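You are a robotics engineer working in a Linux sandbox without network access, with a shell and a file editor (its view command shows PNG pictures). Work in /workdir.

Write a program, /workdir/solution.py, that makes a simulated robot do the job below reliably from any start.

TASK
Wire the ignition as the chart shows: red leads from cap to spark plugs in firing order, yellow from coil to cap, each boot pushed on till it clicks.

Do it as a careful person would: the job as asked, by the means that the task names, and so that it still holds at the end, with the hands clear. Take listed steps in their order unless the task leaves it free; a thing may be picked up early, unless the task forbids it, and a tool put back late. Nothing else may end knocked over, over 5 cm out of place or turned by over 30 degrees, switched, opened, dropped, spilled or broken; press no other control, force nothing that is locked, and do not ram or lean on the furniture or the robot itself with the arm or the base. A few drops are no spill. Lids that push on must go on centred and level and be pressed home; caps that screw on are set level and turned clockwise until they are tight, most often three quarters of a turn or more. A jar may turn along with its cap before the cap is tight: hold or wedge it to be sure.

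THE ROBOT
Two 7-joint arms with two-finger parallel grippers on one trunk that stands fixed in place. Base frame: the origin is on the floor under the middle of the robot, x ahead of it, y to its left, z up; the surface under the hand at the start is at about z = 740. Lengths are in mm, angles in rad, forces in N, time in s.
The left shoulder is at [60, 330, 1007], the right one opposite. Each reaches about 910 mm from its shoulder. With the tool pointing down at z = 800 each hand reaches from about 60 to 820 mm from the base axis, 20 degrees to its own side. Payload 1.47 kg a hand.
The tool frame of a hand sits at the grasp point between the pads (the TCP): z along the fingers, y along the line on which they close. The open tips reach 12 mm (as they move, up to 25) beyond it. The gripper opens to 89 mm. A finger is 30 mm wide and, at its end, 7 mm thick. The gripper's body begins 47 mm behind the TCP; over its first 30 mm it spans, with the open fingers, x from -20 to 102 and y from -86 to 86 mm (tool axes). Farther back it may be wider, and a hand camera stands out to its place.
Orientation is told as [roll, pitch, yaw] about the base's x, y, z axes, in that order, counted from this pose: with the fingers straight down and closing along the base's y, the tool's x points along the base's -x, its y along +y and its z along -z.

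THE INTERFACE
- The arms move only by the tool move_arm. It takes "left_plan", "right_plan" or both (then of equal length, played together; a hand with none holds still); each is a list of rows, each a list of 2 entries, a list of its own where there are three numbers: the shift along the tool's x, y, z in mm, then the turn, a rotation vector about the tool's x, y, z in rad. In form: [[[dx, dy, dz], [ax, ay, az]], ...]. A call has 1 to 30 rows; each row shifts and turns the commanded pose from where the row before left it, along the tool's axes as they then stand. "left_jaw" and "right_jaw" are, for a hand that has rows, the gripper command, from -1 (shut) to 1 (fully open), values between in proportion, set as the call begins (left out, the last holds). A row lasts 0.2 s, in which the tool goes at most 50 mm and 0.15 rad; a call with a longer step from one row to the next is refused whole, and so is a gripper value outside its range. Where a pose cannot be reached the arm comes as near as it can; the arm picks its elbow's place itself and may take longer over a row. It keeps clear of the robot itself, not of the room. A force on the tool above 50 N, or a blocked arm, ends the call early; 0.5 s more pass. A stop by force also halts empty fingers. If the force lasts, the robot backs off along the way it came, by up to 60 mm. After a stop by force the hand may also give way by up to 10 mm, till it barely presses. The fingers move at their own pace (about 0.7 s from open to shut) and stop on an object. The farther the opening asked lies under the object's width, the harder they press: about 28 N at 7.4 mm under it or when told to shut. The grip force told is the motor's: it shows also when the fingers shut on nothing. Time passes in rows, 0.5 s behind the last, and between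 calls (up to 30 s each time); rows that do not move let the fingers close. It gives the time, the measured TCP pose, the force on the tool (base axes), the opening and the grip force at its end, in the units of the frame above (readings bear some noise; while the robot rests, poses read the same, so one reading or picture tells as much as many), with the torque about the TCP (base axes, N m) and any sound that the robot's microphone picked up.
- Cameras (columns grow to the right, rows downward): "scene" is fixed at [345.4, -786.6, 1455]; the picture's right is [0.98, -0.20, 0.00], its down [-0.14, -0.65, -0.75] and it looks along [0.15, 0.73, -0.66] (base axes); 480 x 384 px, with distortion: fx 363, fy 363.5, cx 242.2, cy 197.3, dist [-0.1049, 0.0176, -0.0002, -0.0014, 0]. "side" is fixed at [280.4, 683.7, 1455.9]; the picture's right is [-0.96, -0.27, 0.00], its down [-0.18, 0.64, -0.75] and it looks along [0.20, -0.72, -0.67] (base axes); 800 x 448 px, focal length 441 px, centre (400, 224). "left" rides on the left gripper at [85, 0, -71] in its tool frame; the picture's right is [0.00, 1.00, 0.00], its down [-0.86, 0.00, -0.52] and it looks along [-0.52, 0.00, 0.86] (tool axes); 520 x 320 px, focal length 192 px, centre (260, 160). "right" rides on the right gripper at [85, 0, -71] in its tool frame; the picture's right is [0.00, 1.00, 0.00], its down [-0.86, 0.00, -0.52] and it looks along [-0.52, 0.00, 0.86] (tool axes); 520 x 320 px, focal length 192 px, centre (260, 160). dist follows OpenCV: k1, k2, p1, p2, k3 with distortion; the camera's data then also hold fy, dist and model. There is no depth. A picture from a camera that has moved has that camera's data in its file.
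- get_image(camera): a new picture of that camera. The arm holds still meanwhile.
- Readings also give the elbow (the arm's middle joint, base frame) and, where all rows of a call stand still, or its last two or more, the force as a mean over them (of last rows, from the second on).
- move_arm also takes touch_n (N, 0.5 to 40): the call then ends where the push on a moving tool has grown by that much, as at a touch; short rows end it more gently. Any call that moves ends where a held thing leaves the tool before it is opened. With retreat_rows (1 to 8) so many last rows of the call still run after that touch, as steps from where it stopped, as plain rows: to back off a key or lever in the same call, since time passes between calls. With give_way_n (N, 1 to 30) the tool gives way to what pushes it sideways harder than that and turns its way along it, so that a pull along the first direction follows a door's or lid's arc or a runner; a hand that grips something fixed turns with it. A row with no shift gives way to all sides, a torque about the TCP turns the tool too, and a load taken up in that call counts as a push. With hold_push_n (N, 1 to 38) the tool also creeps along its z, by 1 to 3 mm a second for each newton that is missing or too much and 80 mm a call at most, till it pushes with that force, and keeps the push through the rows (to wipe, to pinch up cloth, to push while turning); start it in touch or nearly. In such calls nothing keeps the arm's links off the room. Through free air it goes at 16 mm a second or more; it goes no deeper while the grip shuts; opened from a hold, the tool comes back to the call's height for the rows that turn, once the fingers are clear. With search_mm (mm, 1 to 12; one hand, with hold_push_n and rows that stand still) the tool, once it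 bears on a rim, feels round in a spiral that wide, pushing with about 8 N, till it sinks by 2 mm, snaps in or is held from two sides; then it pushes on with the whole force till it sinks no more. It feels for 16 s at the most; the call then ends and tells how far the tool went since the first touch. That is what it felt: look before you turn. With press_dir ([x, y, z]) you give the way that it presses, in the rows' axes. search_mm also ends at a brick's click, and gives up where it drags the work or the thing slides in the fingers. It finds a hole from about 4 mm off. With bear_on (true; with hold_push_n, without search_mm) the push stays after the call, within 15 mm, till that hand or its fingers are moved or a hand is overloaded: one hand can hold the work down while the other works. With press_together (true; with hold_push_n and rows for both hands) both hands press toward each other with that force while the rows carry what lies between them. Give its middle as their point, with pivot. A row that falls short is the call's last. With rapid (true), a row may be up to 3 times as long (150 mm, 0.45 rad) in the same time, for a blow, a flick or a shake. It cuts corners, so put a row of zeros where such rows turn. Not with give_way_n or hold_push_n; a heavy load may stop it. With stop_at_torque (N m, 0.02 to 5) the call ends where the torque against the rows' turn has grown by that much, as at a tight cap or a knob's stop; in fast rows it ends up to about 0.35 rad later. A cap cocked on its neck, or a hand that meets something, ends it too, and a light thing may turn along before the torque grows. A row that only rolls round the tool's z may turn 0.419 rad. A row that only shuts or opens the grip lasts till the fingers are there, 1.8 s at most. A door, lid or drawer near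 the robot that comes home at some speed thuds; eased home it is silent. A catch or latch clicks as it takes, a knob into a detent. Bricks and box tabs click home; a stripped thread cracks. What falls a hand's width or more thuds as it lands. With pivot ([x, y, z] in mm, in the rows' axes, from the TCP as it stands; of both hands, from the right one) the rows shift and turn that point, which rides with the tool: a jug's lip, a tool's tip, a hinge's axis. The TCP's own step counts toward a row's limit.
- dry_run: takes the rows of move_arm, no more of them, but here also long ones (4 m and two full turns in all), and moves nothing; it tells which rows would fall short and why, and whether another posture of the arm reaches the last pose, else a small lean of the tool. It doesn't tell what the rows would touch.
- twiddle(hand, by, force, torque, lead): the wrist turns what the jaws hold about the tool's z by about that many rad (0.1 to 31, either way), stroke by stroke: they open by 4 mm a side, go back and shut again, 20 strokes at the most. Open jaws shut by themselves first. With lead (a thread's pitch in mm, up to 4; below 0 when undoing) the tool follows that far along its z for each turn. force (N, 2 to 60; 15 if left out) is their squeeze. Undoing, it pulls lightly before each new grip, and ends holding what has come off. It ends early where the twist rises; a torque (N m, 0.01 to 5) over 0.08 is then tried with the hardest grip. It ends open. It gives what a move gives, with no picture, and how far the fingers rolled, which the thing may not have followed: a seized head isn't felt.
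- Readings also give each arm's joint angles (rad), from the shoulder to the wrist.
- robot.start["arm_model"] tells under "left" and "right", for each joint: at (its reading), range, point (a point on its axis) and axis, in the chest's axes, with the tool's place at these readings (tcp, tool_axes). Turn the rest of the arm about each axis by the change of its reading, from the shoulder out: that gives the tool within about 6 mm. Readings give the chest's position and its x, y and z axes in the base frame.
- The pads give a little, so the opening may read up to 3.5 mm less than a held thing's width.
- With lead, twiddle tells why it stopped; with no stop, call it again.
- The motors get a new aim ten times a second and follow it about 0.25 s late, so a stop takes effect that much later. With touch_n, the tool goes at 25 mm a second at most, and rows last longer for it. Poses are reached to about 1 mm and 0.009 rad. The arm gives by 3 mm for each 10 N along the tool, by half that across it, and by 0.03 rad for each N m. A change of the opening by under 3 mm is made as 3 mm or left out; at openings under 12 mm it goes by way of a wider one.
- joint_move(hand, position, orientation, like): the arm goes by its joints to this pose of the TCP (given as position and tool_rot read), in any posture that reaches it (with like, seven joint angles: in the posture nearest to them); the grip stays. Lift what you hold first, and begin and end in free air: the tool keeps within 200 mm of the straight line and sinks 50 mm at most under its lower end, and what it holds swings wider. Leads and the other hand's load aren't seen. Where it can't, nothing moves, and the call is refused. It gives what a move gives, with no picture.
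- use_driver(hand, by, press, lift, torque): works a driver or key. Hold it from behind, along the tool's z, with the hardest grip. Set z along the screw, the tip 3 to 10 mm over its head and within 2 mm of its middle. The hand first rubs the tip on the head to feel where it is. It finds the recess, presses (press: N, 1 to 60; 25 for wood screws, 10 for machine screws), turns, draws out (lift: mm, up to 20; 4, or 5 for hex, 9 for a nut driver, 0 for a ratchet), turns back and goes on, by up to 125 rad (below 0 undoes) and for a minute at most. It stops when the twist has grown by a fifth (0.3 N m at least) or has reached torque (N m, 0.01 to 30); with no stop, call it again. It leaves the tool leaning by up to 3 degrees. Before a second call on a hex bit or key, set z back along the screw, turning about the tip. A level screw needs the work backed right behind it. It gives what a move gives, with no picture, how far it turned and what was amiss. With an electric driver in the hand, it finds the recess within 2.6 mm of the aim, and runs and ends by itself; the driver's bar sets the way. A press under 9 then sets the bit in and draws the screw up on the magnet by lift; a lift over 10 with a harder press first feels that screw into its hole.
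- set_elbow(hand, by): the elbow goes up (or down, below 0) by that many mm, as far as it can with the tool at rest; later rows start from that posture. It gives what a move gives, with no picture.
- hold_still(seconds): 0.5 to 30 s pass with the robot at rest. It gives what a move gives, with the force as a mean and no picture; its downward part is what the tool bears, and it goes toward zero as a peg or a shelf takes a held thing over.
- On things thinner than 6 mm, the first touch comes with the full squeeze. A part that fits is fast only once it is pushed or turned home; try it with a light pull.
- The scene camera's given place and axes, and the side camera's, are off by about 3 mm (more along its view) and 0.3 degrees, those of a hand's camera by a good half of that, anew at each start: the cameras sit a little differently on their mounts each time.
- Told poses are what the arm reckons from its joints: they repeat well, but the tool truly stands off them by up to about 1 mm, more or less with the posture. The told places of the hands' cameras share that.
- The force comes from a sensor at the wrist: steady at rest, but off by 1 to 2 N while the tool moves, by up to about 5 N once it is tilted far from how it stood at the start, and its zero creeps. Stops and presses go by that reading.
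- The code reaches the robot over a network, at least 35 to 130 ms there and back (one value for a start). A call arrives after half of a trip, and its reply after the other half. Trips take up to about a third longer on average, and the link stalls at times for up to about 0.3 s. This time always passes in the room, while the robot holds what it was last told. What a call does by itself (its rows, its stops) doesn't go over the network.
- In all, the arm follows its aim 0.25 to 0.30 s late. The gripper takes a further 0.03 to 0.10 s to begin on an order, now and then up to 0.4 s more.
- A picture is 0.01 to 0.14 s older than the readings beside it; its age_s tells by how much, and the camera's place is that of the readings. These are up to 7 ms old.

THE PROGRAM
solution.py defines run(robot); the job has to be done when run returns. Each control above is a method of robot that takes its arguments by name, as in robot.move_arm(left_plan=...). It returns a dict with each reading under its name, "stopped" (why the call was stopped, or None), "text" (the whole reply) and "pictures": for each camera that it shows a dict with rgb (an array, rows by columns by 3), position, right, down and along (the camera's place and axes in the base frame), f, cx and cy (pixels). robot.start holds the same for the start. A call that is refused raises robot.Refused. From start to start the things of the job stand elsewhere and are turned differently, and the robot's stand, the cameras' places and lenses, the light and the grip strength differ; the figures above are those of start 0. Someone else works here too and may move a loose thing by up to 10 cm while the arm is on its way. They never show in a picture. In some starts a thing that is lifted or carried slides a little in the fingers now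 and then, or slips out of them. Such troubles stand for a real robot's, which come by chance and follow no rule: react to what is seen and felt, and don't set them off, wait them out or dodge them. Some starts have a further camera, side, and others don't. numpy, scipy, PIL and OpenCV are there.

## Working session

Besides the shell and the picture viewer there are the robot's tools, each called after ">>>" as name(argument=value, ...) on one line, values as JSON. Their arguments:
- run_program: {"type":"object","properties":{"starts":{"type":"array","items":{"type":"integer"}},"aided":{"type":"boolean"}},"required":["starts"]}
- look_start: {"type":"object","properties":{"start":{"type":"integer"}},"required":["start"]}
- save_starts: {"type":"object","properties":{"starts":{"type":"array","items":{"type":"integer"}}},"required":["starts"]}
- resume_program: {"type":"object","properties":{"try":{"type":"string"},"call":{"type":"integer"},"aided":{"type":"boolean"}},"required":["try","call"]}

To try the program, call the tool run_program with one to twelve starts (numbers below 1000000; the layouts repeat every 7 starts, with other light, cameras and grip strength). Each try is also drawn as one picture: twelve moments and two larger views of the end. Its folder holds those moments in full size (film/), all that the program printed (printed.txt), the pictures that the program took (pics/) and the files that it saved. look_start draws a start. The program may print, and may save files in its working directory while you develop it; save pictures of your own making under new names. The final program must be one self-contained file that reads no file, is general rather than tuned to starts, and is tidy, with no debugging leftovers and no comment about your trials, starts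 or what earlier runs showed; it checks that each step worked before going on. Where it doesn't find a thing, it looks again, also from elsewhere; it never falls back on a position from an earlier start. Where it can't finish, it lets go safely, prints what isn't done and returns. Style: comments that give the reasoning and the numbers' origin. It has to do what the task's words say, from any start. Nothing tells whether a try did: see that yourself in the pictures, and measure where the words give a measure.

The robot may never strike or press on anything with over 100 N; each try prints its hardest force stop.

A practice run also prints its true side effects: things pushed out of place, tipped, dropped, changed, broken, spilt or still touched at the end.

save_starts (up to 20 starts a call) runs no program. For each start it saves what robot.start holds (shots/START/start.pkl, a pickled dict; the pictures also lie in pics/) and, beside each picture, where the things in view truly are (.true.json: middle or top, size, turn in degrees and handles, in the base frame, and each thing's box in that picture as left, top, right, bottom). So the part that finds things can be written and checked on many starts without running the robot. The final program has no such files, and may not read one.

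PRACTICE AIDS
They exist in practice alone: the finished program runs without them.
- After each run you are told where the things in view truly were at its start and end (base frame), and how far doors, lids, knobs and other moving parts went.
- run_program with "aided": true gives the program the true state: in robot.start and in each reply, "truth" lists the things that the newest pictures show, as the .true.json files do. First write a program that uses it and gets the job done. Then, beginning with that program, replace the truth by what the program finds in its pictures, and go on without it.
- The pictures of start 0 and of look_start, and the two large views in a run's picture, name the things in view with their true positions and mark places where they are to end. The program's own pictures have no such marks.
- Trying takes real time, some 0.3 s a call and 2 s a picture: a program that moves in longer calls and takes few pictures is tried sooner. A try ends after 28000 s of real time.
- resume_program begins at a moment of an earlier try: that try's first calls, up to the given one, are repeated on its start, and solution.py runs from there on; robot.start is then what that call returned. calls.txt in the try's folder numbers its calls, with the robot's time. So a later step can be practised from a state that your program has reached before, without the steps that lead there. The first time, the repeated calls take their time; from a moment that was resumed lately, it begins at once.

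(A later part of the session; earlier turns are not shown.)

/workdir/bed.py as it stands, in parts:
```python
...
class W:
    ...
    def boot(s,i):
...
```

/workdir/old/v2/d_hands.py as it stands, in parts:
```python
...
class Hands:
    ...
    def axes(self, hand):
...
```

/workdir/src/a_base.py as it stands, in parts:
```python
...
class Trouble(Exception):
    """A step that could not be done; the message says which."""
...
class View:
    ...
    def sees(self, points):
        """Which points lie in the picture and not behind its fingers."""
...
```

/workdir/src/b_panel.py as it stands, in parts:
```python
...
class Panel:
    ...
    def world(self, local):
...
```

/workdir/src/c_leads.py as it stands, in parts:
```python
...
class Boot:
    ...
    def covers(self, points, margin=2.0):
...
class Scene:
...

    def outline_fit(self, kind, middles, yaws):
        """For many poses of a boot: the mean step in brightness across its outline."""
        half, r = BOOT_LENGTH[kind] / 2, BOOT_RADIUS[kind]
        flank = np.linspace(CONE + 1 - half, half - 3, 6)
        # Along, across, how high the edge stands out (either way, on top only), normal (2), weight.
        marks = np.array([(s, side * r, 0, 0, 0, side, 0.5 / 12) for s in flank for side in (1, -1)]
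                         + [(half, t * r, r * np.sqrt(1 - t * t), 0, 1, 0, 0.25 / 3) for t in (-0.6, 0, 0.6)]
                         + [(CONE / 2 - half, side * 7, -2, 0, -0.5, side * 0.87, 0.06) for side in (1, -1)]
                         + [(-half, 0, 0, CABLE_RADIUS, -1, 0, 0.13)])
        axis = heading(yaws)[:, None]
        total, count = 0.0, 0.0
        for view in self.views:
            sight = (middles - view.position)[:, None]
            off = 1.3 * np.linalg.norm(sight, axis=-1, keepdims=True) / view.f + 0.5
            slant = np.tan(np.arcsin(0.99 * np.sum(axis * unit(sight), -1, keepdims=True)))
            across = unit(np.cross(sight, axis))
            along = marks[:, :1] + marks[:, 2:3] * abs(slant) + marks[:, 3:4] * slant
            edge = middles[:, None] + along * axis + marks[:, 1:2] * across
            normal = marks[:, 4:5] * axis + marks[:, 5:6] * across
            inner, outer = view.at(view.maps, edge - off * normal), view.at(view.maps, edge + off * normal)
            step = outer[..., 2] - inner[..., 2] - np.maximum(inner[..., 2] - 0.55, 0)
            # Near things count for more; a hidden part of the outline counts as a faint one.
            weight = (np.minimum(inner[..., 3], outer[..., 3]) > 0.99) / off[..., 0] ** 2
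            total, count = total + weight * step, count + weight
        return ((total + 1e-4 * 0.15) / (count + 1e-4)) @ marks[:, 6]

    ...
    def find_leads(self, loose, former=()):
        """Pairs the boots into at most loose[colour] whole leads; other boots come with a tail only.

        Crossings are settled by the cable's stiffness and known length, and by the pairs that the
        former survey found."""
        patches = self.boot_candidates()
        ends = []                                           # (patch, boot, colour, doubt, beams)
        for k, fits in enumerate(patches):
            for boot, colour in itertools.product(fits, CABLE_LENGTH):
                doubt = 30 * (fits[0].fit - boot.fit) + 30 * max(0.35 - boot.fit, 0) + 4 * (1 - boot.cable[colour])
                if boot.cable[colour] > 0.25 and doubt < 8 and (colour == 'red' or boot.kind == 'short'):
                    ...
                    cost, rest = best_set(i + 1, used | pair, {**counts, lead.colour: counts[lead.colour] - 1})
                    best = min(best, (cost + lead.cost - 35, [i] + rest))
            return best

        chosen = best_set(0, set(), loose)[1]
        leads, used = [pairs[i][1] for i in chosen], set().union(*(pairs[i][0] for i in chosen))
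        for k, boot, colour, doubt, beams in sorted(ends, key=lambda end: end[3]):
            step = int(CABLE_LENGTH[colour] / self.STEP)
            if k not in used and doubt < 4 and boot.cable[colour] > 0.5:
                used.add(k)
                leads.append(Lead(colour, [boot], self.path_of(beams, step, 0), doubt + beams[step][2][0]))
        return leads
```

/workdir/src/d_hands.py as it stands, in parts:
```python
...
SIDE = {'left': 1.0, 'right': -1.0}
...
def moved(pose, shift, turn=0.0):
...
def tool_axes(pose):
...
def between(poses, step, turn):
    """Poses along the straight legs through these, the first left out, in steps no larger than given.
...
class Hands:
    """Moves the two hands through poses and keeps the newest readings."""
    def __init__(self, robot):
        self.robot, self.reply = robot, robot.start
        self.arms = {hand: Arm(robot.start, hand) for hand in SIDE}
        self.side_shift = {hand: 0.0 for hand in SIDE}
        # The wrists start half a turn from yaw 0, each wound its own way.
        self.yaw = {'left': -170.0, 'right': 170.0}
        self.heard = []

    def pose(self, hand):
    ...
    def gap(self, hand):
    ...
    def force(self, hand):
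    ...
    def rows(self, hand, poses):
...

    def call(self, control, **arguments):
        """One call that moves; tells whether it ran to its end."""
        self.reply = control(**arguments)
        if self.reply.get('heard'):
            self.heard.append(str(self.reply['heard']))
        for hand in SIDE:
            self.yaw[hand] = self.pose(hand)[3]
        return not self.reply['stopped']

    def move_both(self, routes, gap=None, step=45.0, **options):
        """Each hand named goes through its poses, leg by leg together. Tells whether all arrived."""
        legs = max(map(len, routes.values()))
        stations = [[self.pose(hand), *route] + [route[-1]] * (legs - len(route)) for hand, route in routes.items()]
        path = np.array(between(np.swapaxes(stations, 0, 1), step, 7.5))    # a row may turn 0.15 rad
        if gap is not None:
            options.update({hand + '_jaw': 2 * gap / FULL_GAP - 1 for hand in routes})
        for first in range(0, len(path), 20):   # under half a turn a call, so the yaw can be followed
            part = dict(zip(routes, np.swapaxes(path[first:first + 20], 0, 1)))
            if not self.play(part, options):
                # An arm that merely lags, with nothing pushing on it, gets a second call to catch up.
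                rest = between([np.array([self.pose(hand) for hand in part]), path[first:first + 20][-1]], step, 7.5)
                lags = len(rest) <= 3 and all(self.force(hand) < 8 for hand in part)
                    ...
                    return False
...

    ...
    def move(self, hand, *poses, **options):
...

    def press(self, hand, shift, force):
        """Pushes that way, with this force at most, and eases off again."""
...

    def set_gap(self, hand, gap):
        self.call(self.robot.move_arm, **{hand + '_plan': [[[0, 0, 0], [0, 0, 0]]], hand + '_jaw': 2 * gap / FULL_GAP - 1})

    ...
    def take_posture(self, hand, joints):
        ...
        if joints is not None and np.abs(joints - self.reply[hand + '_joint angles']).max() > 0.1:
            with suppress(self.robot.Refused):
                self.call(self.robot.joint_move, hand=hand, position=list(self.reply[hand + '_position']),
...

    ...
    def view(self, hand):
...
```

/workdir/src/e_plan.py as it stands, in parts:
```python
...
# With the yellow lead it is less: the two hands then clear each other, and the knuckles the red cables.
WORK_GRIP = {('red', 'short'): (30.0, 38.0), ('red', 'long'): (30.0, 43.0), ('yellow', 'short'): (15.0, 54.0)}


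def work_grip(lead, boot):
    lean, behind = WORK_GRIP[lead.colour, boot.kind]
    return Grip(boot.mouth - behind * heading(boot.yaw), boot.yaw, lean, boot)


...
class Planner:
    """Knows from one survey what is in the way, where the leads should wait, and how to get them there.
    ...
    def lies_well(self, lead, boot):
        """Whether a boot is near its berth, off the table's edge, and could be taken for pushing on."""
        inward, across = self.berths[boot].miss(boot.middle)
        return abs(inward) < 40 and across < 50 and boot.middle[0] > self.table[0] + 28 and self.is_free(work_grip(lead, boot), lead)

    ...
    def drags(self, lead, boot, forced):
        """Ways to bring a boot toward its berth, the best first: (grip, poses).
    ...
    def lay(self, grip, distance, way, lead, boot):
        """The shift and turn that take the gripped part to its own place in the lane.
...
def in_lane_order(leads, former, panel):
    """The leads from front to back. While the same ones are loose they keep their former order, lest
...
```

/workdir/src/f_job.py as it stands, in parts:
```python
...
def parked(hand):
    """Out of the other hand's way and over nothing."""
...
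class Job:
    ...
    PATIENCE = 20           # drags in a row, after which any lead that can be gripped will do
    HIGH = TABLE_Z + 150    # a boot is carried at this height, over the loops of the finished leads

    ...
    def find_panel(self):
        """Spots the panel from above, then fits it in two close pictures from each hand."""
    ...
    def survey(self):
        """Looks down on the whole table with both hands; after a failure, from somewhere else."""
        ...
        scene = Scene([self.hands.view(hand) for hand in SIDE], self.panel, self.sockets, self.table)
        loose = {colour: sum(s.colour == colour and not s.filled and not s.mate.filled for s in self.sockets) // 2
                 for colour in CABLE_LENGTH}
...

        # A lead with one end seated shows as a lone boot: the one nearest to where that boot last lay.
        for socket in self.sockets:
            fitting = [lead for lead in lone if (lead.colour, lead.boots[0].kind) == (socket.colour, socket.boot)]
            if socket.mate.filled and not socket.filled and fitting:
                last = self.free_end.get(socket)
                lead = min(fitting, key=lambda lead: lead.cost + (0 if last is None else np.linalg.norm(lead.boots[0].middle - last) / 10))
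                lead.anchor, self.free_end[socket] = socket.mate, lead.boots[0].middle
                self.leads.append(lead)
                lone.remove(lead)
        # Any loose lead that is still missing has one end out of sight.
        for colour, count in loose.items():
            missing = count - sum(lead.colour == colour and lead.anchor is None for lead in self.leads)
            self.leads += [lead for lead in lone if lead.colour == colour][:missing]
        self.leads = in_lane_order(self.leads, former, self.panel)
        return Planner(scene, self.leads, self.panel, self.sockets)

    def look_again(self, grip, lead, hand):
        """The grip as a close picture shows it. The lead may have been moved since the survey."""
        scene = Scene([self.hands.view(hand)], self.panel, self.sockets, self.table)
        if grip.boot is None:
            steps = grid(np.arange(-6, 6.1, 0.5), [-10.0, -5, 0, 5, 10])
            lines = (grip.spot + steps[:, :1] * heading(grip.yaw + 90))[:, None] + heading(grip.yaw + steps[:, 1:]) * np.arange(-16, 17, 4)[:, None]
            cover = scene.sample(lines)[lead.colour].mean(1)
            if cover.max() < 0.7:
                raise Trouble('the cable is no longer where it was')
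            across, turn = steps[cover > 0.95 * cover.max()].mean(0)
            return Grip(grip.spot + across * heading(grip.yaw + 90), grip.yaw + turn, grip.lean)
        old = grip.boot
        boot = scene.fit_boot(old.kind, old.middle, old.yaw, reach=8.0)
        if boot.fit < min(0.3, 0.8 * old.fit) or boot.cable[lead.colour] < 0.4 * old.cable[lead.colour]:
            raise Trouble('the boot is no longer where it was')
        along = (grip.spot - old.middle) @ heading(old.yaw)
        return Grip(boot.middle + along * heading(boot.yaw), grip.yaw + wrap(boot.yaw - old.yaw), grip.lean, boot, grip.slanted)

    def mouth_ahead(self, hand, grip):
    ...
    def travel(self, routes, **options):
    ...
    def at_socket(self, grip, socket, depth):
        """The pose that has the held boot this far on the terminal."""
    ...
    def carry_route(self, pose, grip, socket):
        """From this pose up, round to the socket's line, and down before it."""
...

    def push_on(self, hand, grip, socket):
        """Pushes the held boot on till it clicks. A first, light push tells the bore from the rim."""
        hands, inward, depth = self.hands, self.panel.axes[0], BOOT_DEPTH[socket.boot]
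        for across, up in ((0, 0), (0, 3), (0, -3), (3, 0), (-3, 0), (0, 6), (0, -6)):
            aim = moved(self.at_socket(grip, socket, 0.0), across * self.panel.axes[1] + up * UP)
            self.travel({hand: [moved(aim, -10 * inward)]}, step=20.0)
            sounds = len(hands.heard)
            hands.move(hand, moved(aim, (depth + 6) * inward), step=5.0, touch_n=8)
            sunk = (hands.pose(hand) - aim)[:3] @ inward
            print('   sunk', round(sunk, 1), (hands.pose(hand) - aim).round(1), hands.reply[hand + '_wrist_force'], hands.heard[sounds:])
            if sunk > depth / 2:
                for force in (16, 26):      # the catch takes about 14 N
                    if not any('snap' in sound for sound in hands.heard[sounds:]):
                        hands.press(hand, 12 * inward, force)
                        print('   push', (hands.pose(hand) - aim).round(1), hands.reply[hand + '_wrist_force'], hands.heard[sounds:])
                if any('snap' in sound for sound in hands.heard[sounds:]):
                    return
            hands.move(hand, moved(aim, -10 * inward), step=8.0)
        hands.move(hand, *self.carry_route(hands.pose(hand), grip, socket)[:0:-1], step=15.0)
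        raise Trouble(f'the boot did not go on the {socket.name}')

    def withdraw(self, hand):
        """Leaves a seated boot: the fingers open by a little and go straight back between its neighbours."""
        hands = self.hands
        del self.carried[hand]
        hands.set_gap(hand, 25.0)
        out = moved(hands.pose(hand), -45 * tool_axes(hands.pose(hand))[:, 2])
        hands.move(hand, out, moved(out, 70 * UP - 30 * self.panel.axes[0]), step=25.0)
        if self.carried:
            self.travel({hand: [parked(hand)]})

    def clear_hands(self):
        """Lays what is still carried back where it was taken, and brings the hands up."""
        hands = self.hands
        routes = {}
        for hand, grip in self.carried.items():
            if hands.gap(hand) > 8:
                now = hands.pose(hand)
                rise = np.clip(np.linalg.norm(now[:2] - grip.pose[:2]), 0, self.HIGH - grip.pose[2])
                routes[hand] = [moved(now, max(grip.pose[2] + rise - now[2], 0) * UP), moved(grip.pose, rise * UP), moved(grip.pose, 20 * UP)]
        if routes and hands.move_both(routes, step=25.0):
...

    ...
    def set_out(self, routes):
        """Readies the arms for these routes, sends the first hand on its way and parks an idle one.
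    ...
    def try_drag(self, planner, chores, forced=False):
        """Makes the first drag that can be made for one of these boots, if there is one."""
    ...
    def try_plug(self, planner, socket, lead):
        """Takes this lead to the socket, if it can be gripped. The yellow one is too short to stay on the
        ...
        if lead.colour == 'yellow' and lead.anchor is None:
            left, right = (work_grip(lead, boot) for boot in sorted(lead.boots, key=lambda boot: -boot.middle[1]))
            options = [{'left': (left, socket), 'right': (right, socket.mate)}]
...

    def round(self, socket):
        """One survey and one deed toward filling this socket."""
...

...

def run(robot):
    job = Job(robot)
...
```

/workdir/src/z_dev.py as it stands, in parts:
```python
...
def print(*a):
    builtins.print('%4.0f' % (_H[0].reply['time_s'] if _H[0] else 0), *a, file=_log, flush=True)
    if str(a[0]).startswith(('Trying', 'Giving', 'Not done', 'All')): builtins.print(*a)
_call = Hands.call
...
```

```bash
cd /workdir && python3 - <<'E'
p='src/d_hands.py'; s=open(p).read()
old=s[s.index("    def call(self, control"):s.index("    def move_both(self")]
new='''    def call(self, control, **arguments):
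        """One call that moves; tells whether it ran to its end."""
        try:
            self.reply = control(**arguments)
        except self.robot.Refused as refusal:
            raise Trouble(f'the robot refused: {refusal}') from refusal
        for hand in SIDE:
            self.yaw[hand] = self.pose(hand)[3]
        sound = str(self.reply.get('heard'))
        if 'snap' in sound or 'pop' in sound:
            self.latched = sound.rfind('snap') > sound.rfind('pop')
        return not self.reply['stopped']

'''
s=s.replace(old,new)
s=s.replace("        self.heard = []\n","        self.latched = False    # a boot snaps as it goes on and pops as it comes off: which was heard last\n")
old=s[s.index("    def press(self"):s.index("    def set_gap(self")]
new='''    def press(self, hand, line, way, latched):
        """Pushes or pulls a boot along the line through this pose till it is latched or unlatched, and eases off.

        The catch takes 10 to 18 N, and the arm gives by 1 mm for each 2 N. It also sags by half as much, which
        would cock the boot; so each step of 3 mm takes the hand back to the line too."""
        commanded = start = self.pose(hand)
        for _ in range(12):
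            now = self.pose(hand)
            if self.latched == latched or self.force(hand) > 26 or (now - start)[:3] @ way > 14:
                break
            goal = moved(line, ((now - line)[:3] @ way + 3) * way)
            commanded = commanded + goal - now
            if not self.step(hand, goal):
                return
        self.step(hand, 2 * self.pose(hand) - commanded)    # else the arm would lunge on once it lets go

    def step(self, hand, goal):
        return self.call(self.robot.move_arm, **{hand + '_plan': self.rows(hand, between([self.pose(hand), goal], 8.0, 3.0))})

'''
s=s.replace(old,new)
s=s.replace("with suppress(self.robot.Refused):","with suppress(Trouble):")
open(p,'w').write(s)

p='src/c_leads.py'; s=open(p).read()
s=s.replace('''        """Pairs the boots into at most loose[colour] whole leads; other boots come with a tail only.
''','''        """Pairs the boots into at most loose[colour] whole leads; other boots come with a tail only,
        and once for each kind that they may be.
''')
s=s.replace('''            if k not in used and doubt < 4 and boot.cable[colour] > 0.5:
                used.add(k)
''','''            if not used & {k, (k, boot.kind)} and doubt < 4 and boot.cable[colour] > 0.5:
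                used.add((k, boot.kind))
''')
s=s.replace('''    def outline_fit(self''','''    def shows_empty(self, socket, inward):
        """Whether the pictures show no cable where it would leave a boot on this socket."""
        stub = socket.tip + np.outer(BOOT_DEPTH[socket.boot] - BOOT_LENGTH[socket.boot] - np.array([6, 10, 14]), inward)
        shown = [view.at(view.maps, stub)[:, int(socket.colour == 'yellow')].mean() for view in self.views if view.sees(stub).all()]
        return max(shown, default=1.0) < 0.25

    def outline_fit(self''')
open(p,'w').write(s)

p='src/e_plan.py'; s=open(p).read()
s=s.replace("('yellow', 'short'): (15.0, 54.0)","('yellow', 'short'): (15.0, 49.0)")
s=s.replace('''def work_grip(lead, boot):
    lean, behind = WORK_GRIP[lead.colour, boot.kind]''','''def work_grip(colour, boot):
    lean, behind = WORK_GRIP[colour, boot.kind]''')
s=s.replace("work_grip(lead, boot), lead)","work_grip(lead.colour, boot), lead)")
open(p,'w').write(s)

p='src/f_job.py'; s=open(p).read()
s=s.replace("work_grip(lead, boot)","work_grip(lead.colour, boot)")
old=s[s.index("        loose = {colour: sum("):s.index("    def look_again(")]
new='''        for socket in self.sockets:
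            if socket.filled and scene.shows_empty(socket, self.panel.axes[0]):
                print('A boot has come off the', socket.name)
                socket.filled = False
        self.leads = in_lane_order(self.open_leads(scene), self.leads, self.panel)
        return Planner(scene, self.leads, self.panel, self.sockets)

    def open_leads(self, scene):
        """The leads in the scene that still have a boot to be put on."""
        loose = {colour: sum(s.colour == colour and not s.filled and not s.mate.filled for s in self.sockets) // 2
                 for colour in CABLE_LENGTH}
        found = scene.find_leads(loose, self.leads)
        leads = [lead for lead in found if len(lead.boots) == 2]

        def add_lone(colour, kinds, last=None, anchor=None):
            lone = [lead for lead in found if lead.colour == colour and lead.boots[0].kind in kinds
                    and not any(boot.covers(lead.boots[0].middle) for other in leads for boot in other.boots)]
            if lone:
                leads.append(min(lone, key=lambda lead: lead.cost + (0 if last is None else np.linalg.norm(lead.boots[0].middle - last) / 10)))
                leads[-1].anchor = anchor

        # A lead with one end seated shows as a lone boot: the one nearest to where that boot last lay.
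        for socket in self.sockets:
            if socket.mate.filled and not socket.filled:
                add_lone(socket.colour, [socket.boot], self.free_end.get(socket), socket.mate)
        # Any loose lead that is still missing has one end out of sight.
        for colour, count in loose.items():
            for _ in range(count - sum(lead.colour == colour and lead.anchor is None for lead in leads)):
                add_lone(colour, BOOT_LENGTH)
        self.free_end.update({lead.anchor.mate: lead.boots[0].middle for lead in leads if lead.anchor})
        return leads

'''
s=s.replace(old,new)
old=s[s.index("    def push_on(self"):s.index("    def withdraw(self")]
new='''    def push_on(self, hand, grip, socket):
        """Pushes the held boot on till it clicks. A first, light push tells the bore from the rim."""
        hands, inward, depth = self.hands, self.panel.axes[0], BOOT_DEPTH[socket.boot]
        hands.latched = False
        # The bore takes the terminal from 3 mm off. A boot pivots up or down between the pads, hardly sideways.
        for across, up in ((0, 0), (0, -3), (0, 3), (3, 0), (-3, 0), (0, -6), (0, 6)):
            aim = moved(self.at_socket(grip, socket, 0.0), across * self.panel.axes[1] + up * UP)
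            self.travel({hand: [moved(aim, -10 * inward)]}, step=20.0)
            hands.move(hand, moved(aim, (depth + 8) * inward), step=5.0, touch_n=8)
            print('   sunk', (hands.pose(hand) - aim).round(1), hands.reply[hand + '_wrist_force'])
            if hands.reply['stopped'] and (hands.pose(hand) - aim)[:3] @ inward > 0.4 * depth:
                hands.press(hand, aim, inward, latched=True)
                print('   push', (hands.pose(hand) - aim).round(1), hands.reply[hand + '_wrist_force'], hands.latched)
            if hands.latched:
                return
            hands.move(hand, moved(aim, -10 * inward), step=8.0)
        hands.move(hand, *self.carry_route(hands.pose(hand), grip, socket)[:0:-1], step=15.0)
        raise Trouble(f'the boot did not go on the {socket.name}')

    def take_back(self, socket):
        """Pulls a boot off again and lays it far out to its side, which draws the lead's other end into the open."""
        hands, hand, panel = self.hands, socket.hand, self.panel
        side = -1 if socket.boot == 'long' else 1
        place = panel.world((-170, 400 * side - 100 * (side < 0), BOOT_RADIUS[socket.boot]))
        grip = work_grip(socket.colour, Boot(socket.boot, place, panel.yaw + 90 * side, 1.0, {}))
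        seat = self.at_socket(grip, socket, BOOT_DEPTH[socket.boot])
        way_in = self.way_out(seat)[::-1] + [seat]
        way_back = self.carry_route(grip.pose, grip, socket)[::-1]
        if not self.set_out({hand: way_in + way_back + [grip.pose]}):
            raise Trouble(f'the boot on the {socket.name} is out of reach')
        self.travel({hand: way_in[1:2]}, gap=self.SLIM)
        hands.move(hand, seat, step=5.0, touch_n=8)
        hands.set_gap(hand, 0)
        hands.latched = True
        if 10 < hands.gap(hand) < 21.5:
            hands.press(hand, seat, -panel.axes[0], latched=False)
        self.carried[hand] = grip
        if hands.latched:
            self.withdraw(hand)
            raise Trouble(f'the boot did not come off the {socket.name}')
        socket.filled = False
        self.travel({hand: way_back[:2]}, step=12.0)
        self.clear_hands()

    def way_out(self, seat):
        """Straight back along the fingers, between the neighbouring boots, and then up."""
        out = moved(seat, -45 * tool_axes(seat)[:, 2])
        return [out, moved(out, 70 * UP - 30 * self.panel.axes[0])]

'''
s=s.replace(old,new)
old=s[s.index("    def withdraw(self"):s.index("    def clear_hands(")]
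new='''    def withdraw(self, hand):
        del self.carried[hand]
        self.hands.set_gap(hand, self.SLIM)
        self.hands.move(hand, *self.way_out(self.hands.pose(hand)), step=25.0)
        if self.carried:
            self.travel({hand: [parked(hand)]})

'''
s=s.replace(old,new)
s=s.replace("    HIGH = TABLE_Z + 150 ","    SLIM = 25.0             # the opening round a seated boot, which has neighbours close by\n    HIGH = TABLE_Z + 150 ")
old=s[s.index("    def round(self"):s.index("def run(robot)")]
new='''    def round(self, planner, socket):
        """One deed toward filling this socket."""
        anchor = socket.mate if socket.mate.filled else None
        # The lead nearest the panel goes first: its loop then hangs behind those that still wait.
        choices = [lead for lead in planner.leads[::-1] if lead.anchor is anchor and lead.colour == socket.colour]
        chores = planner.chores(self.drags)
        loose = [(lead, boot) for lead, boot in chores if lead.anchor is None]
        amiss = [(lead, boot) for lead, boot in loose if not planner.lies_well(lead, boot)]
        if anchor is None and amiss and sum(self.drags.values()) < self.PATIENCE:
            if self.try_drag(planner, loose) or self.try_drag(planner, amiss, forced=True):
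                return
        if any(self.try_plug(planner, socket, lead) for lead in choices if anchor or len(lead.boots) == 2):
            return
        # The yellow lead is too stiff to stay where a drag has bent it to.
        if anchor and (socket.colour == 'yellow' or self.failures >= 3 or sum(self.drags.values()) >= 5):
            self.take_back(anchor)
            return
        if not choices:
            raise Trouble(f'the lead for the {socket.name} is not to be seen')
        own = [(choices[0], boot) for boot in choices[0].boots]
        if not (self.try_drag(planner, own + loose) or self.failures and self.try_drag(planner, own, forced=True)):
            raise Trouble(f'the lead for the {socket.name} cannot be gripped')

    def work(self):
        self.find_panel()
        for _ in range(self.MAX_ROUNDS):
            try:
                planner = self.survey()
                socket = next((socket for socket in self.sockets if not socket.filled), None)
                if socket is None:
                    return
                self.round(planner, socket)
                self.failures = 0
            except Trouble as trouble:
                print('Trying again:', trouble)
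                self.failures += 1
                if self.failures > 6:
                    raise
                self.clear_hands()
        raise Trouble('too many tries')


'''
s=s.replace(old,new)
open(p,'w').write(s)
p='src/z_dev.py'; s=open(p).read()
s=s.replace("('Trying', 'Giving', 'Not done', 'All')","('Trying', 'Giving', 'Not done', 'All', 'A boot')")
open(p,'w').write(s)
E
cat > exp12.py <<'E'
Job.MAX_ROUNDS = 8
_step = Hands.step
def step(self, hand, goal):
    ok = _step(self, hand, goal); print('         step', self.pose(hand), self.reply[hand + '_wrist_force']); return ok
Hands.step = step
E
./rs.sh 019_start21 613 exp12.py | cut -c1-60
```

```text
runs/019_start21 call 392 {'t': 612.1, 'panel': [559.54, 25.
```

```bash
cd /workdir && ls && wc -l src/*.py && cat mk.sh rs.sh lg.sh
```

```text
__pycache__
bed.py
dev.py
exp1.py
exp10.py
exp11.py
exp12.py
exp13.py
exp14.py
exp2.py
exp3.py
exp4.py
exp5.py
exp6.py
exp7.py
exp8.py
exp9.py
geo.py
kin.py
lg.sh
lib0.py
lib1.py
mk.sh
mont.py
old
pics
rs.sh
runs
shots
solution.py
src
start0
sv.py
t1.py
t10.py
t11.py
t12.py
t13.py
t14.py
t15.py
t16.py
t2.py
t3.py
t4.py
t5.py
t6.py
t7.py
t8.py
t9.py
tri.py
v
  129 src/a_base.py
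  168 src/b_panel.py
  253 src/c_leads.py
  210 src/d_hands.py
  273 src/e_plan.py
  385 src/f_job.py
   78 src/z_dev.py
 1496 total
#!/bin/sh
cd /workdir; if [ "$1" = final ]; then cat src/[a-y]_*.py > solution.py; else cat src/[a-z]_*.py > solution.py; fi; python3 -m py_compile solution.py && wc -l solution.py
#!/bin/bash
# rs.sh RUN TIME [extra.py]: build solution.py to resume at the round that began at or just before TIME
cd /workdir
python3 - "$@" <<'P'
import sys,glob,ast
d=glob.glob(f'runs/{sys.argv[1]}*')[0]; T=float(sys.argv[2])
st=[ast.literal_eval(l.split('STATE')[1].strip()) for l in open(d+'/state.txt')]
s=[x for x in st if x['t']<=T+0.5][-1]
calls=[l.split() for l in open(d+'/calls.txt')]
n=[int(c[0]) for c in calls if float(c[1])<=s['t']+0.051][-1]
src=''.join(open(f).read() for f in sorted(glob.glob('src/[a-z]_*.py')))+'\nRESUME = '+repr(s)+'\n'
if len(sys.argv)>3: src+=open(sys.argv[3]).read()
open('solution.py','w').write(src); print(d,'call',n,s)
P
python3 -m py_compile solution.py
#!/bin/sh
# lg.sh RUN FROM TO
awk -v a=${2:-0} -v b=${3:-9999} '$1>=a && $1<=b' runs/$1*/log.txt | sed 's/stopped in row [0-9]* //; s/the force on the tool changed by as much as was asked; the commanded pose now lies on the row.s line, as far along as the tool got/touch/; s/np.float64//g; s/array//g' | cut -c1-${4:-215}
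```

>>> resume_program(try="019_start21", call=392, aided=true)

```text
start 21: the program ran to its end; ended at 655 s after 40 calls; force stops 0; side effects: ig lead coil a on the floor; ig lead coil b on the floor; picture: runs/022_start21/film.png
truly, at the start (base frame, mm): red plug lead middle [321.0, 55.0, 745.0]; short boot middle [326.0, 315.0, 750.0], turned 179.0 degrees; long boot middle [315.0, -214.0, 749.0], turned -1.0 degrees; red plug lead middle [376.0, -128.0, 745.0]; short boot middle [380.0, 132.0, 750.0], turned 179.0 degrees; long boot middle [372.0, -397.0, 749.0], turned -1.0 degrees; red plug lead middle [530.0, 45.0, 745.0]; short boot middle [528.0, 305.0, 750.0], turned 179.0 degrees; long boot middle [529.0, -225.0, 749.0], turned 0.0 degrees; red plug lead middle [489.0, -101.0, 745.0]; short boot middle [549.0, 151.0, 750.0], turned -29.0 degrees; long boot middle [432.0, -364.0, 749.0], turned 168.0 degrees; yellow coil lead middle [579.0, 119.0, 745.0]; short boot middle [613.0, 301.0, 750.0], turned -9.0 degrees; short boot middle [546.0, -63.0, 750.0], turned 167.0 degrees
truly, at the end (base frame, mm): red plug lead middle [430.0, -15.0, 804.0]; short boot middle [570.0, 40.0, 859.0], turned -40.0 degrees; long boot middle [557.0, -90.0, 802.0], turned -90.0 degrees; red plug lead middle [435.0, -92.0, 788.0]; short boot middle [570.0, -10.0, 838.0], turned -68.0 degrees; long boot middle [558.0, -202.0, 802.0], turned -91.0 degrees; red plug lead middle [441.0, -122.0, 771.0]; short boot middle [570.0, 11.0, 789.0], turned 91.0 degrees; long boot middle [558.0, -258.0, 802.0], turned 89.0 degrees; red plug lead middle [436.0, -33.0, 777.0]; short boot middle [570.0, 60.0, 810.0], turned -82.0 degrees; long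 boot middle [560.0, -146.0, 802.0], turned -90.0 degrees; yellow coil lead middle [-32.0, 356.0, 5.0]; short boot middle [-215.0, 330.0, 10.0], turned 95.0 degrees; short boot middle [148.0, 397.0, 10.0], turned -76.0 degrees
Trying again: the lead for the coil is not to be seen
Trying again: the lead for the coil is not to be seen
Trying again: the lead for the coil is not to be seen
Trying again: the lead for the coil is not to be seen
Trying again: the lead for the coil is not to be seen
Trying again: the lead for the coil is not to be seen
Trying again: the lead for the coil is not to be seen
Giving up: the lead for the coil is not to be seen
Not done: no boot on the coil
Not done: no boot on the cap's middle tower
```

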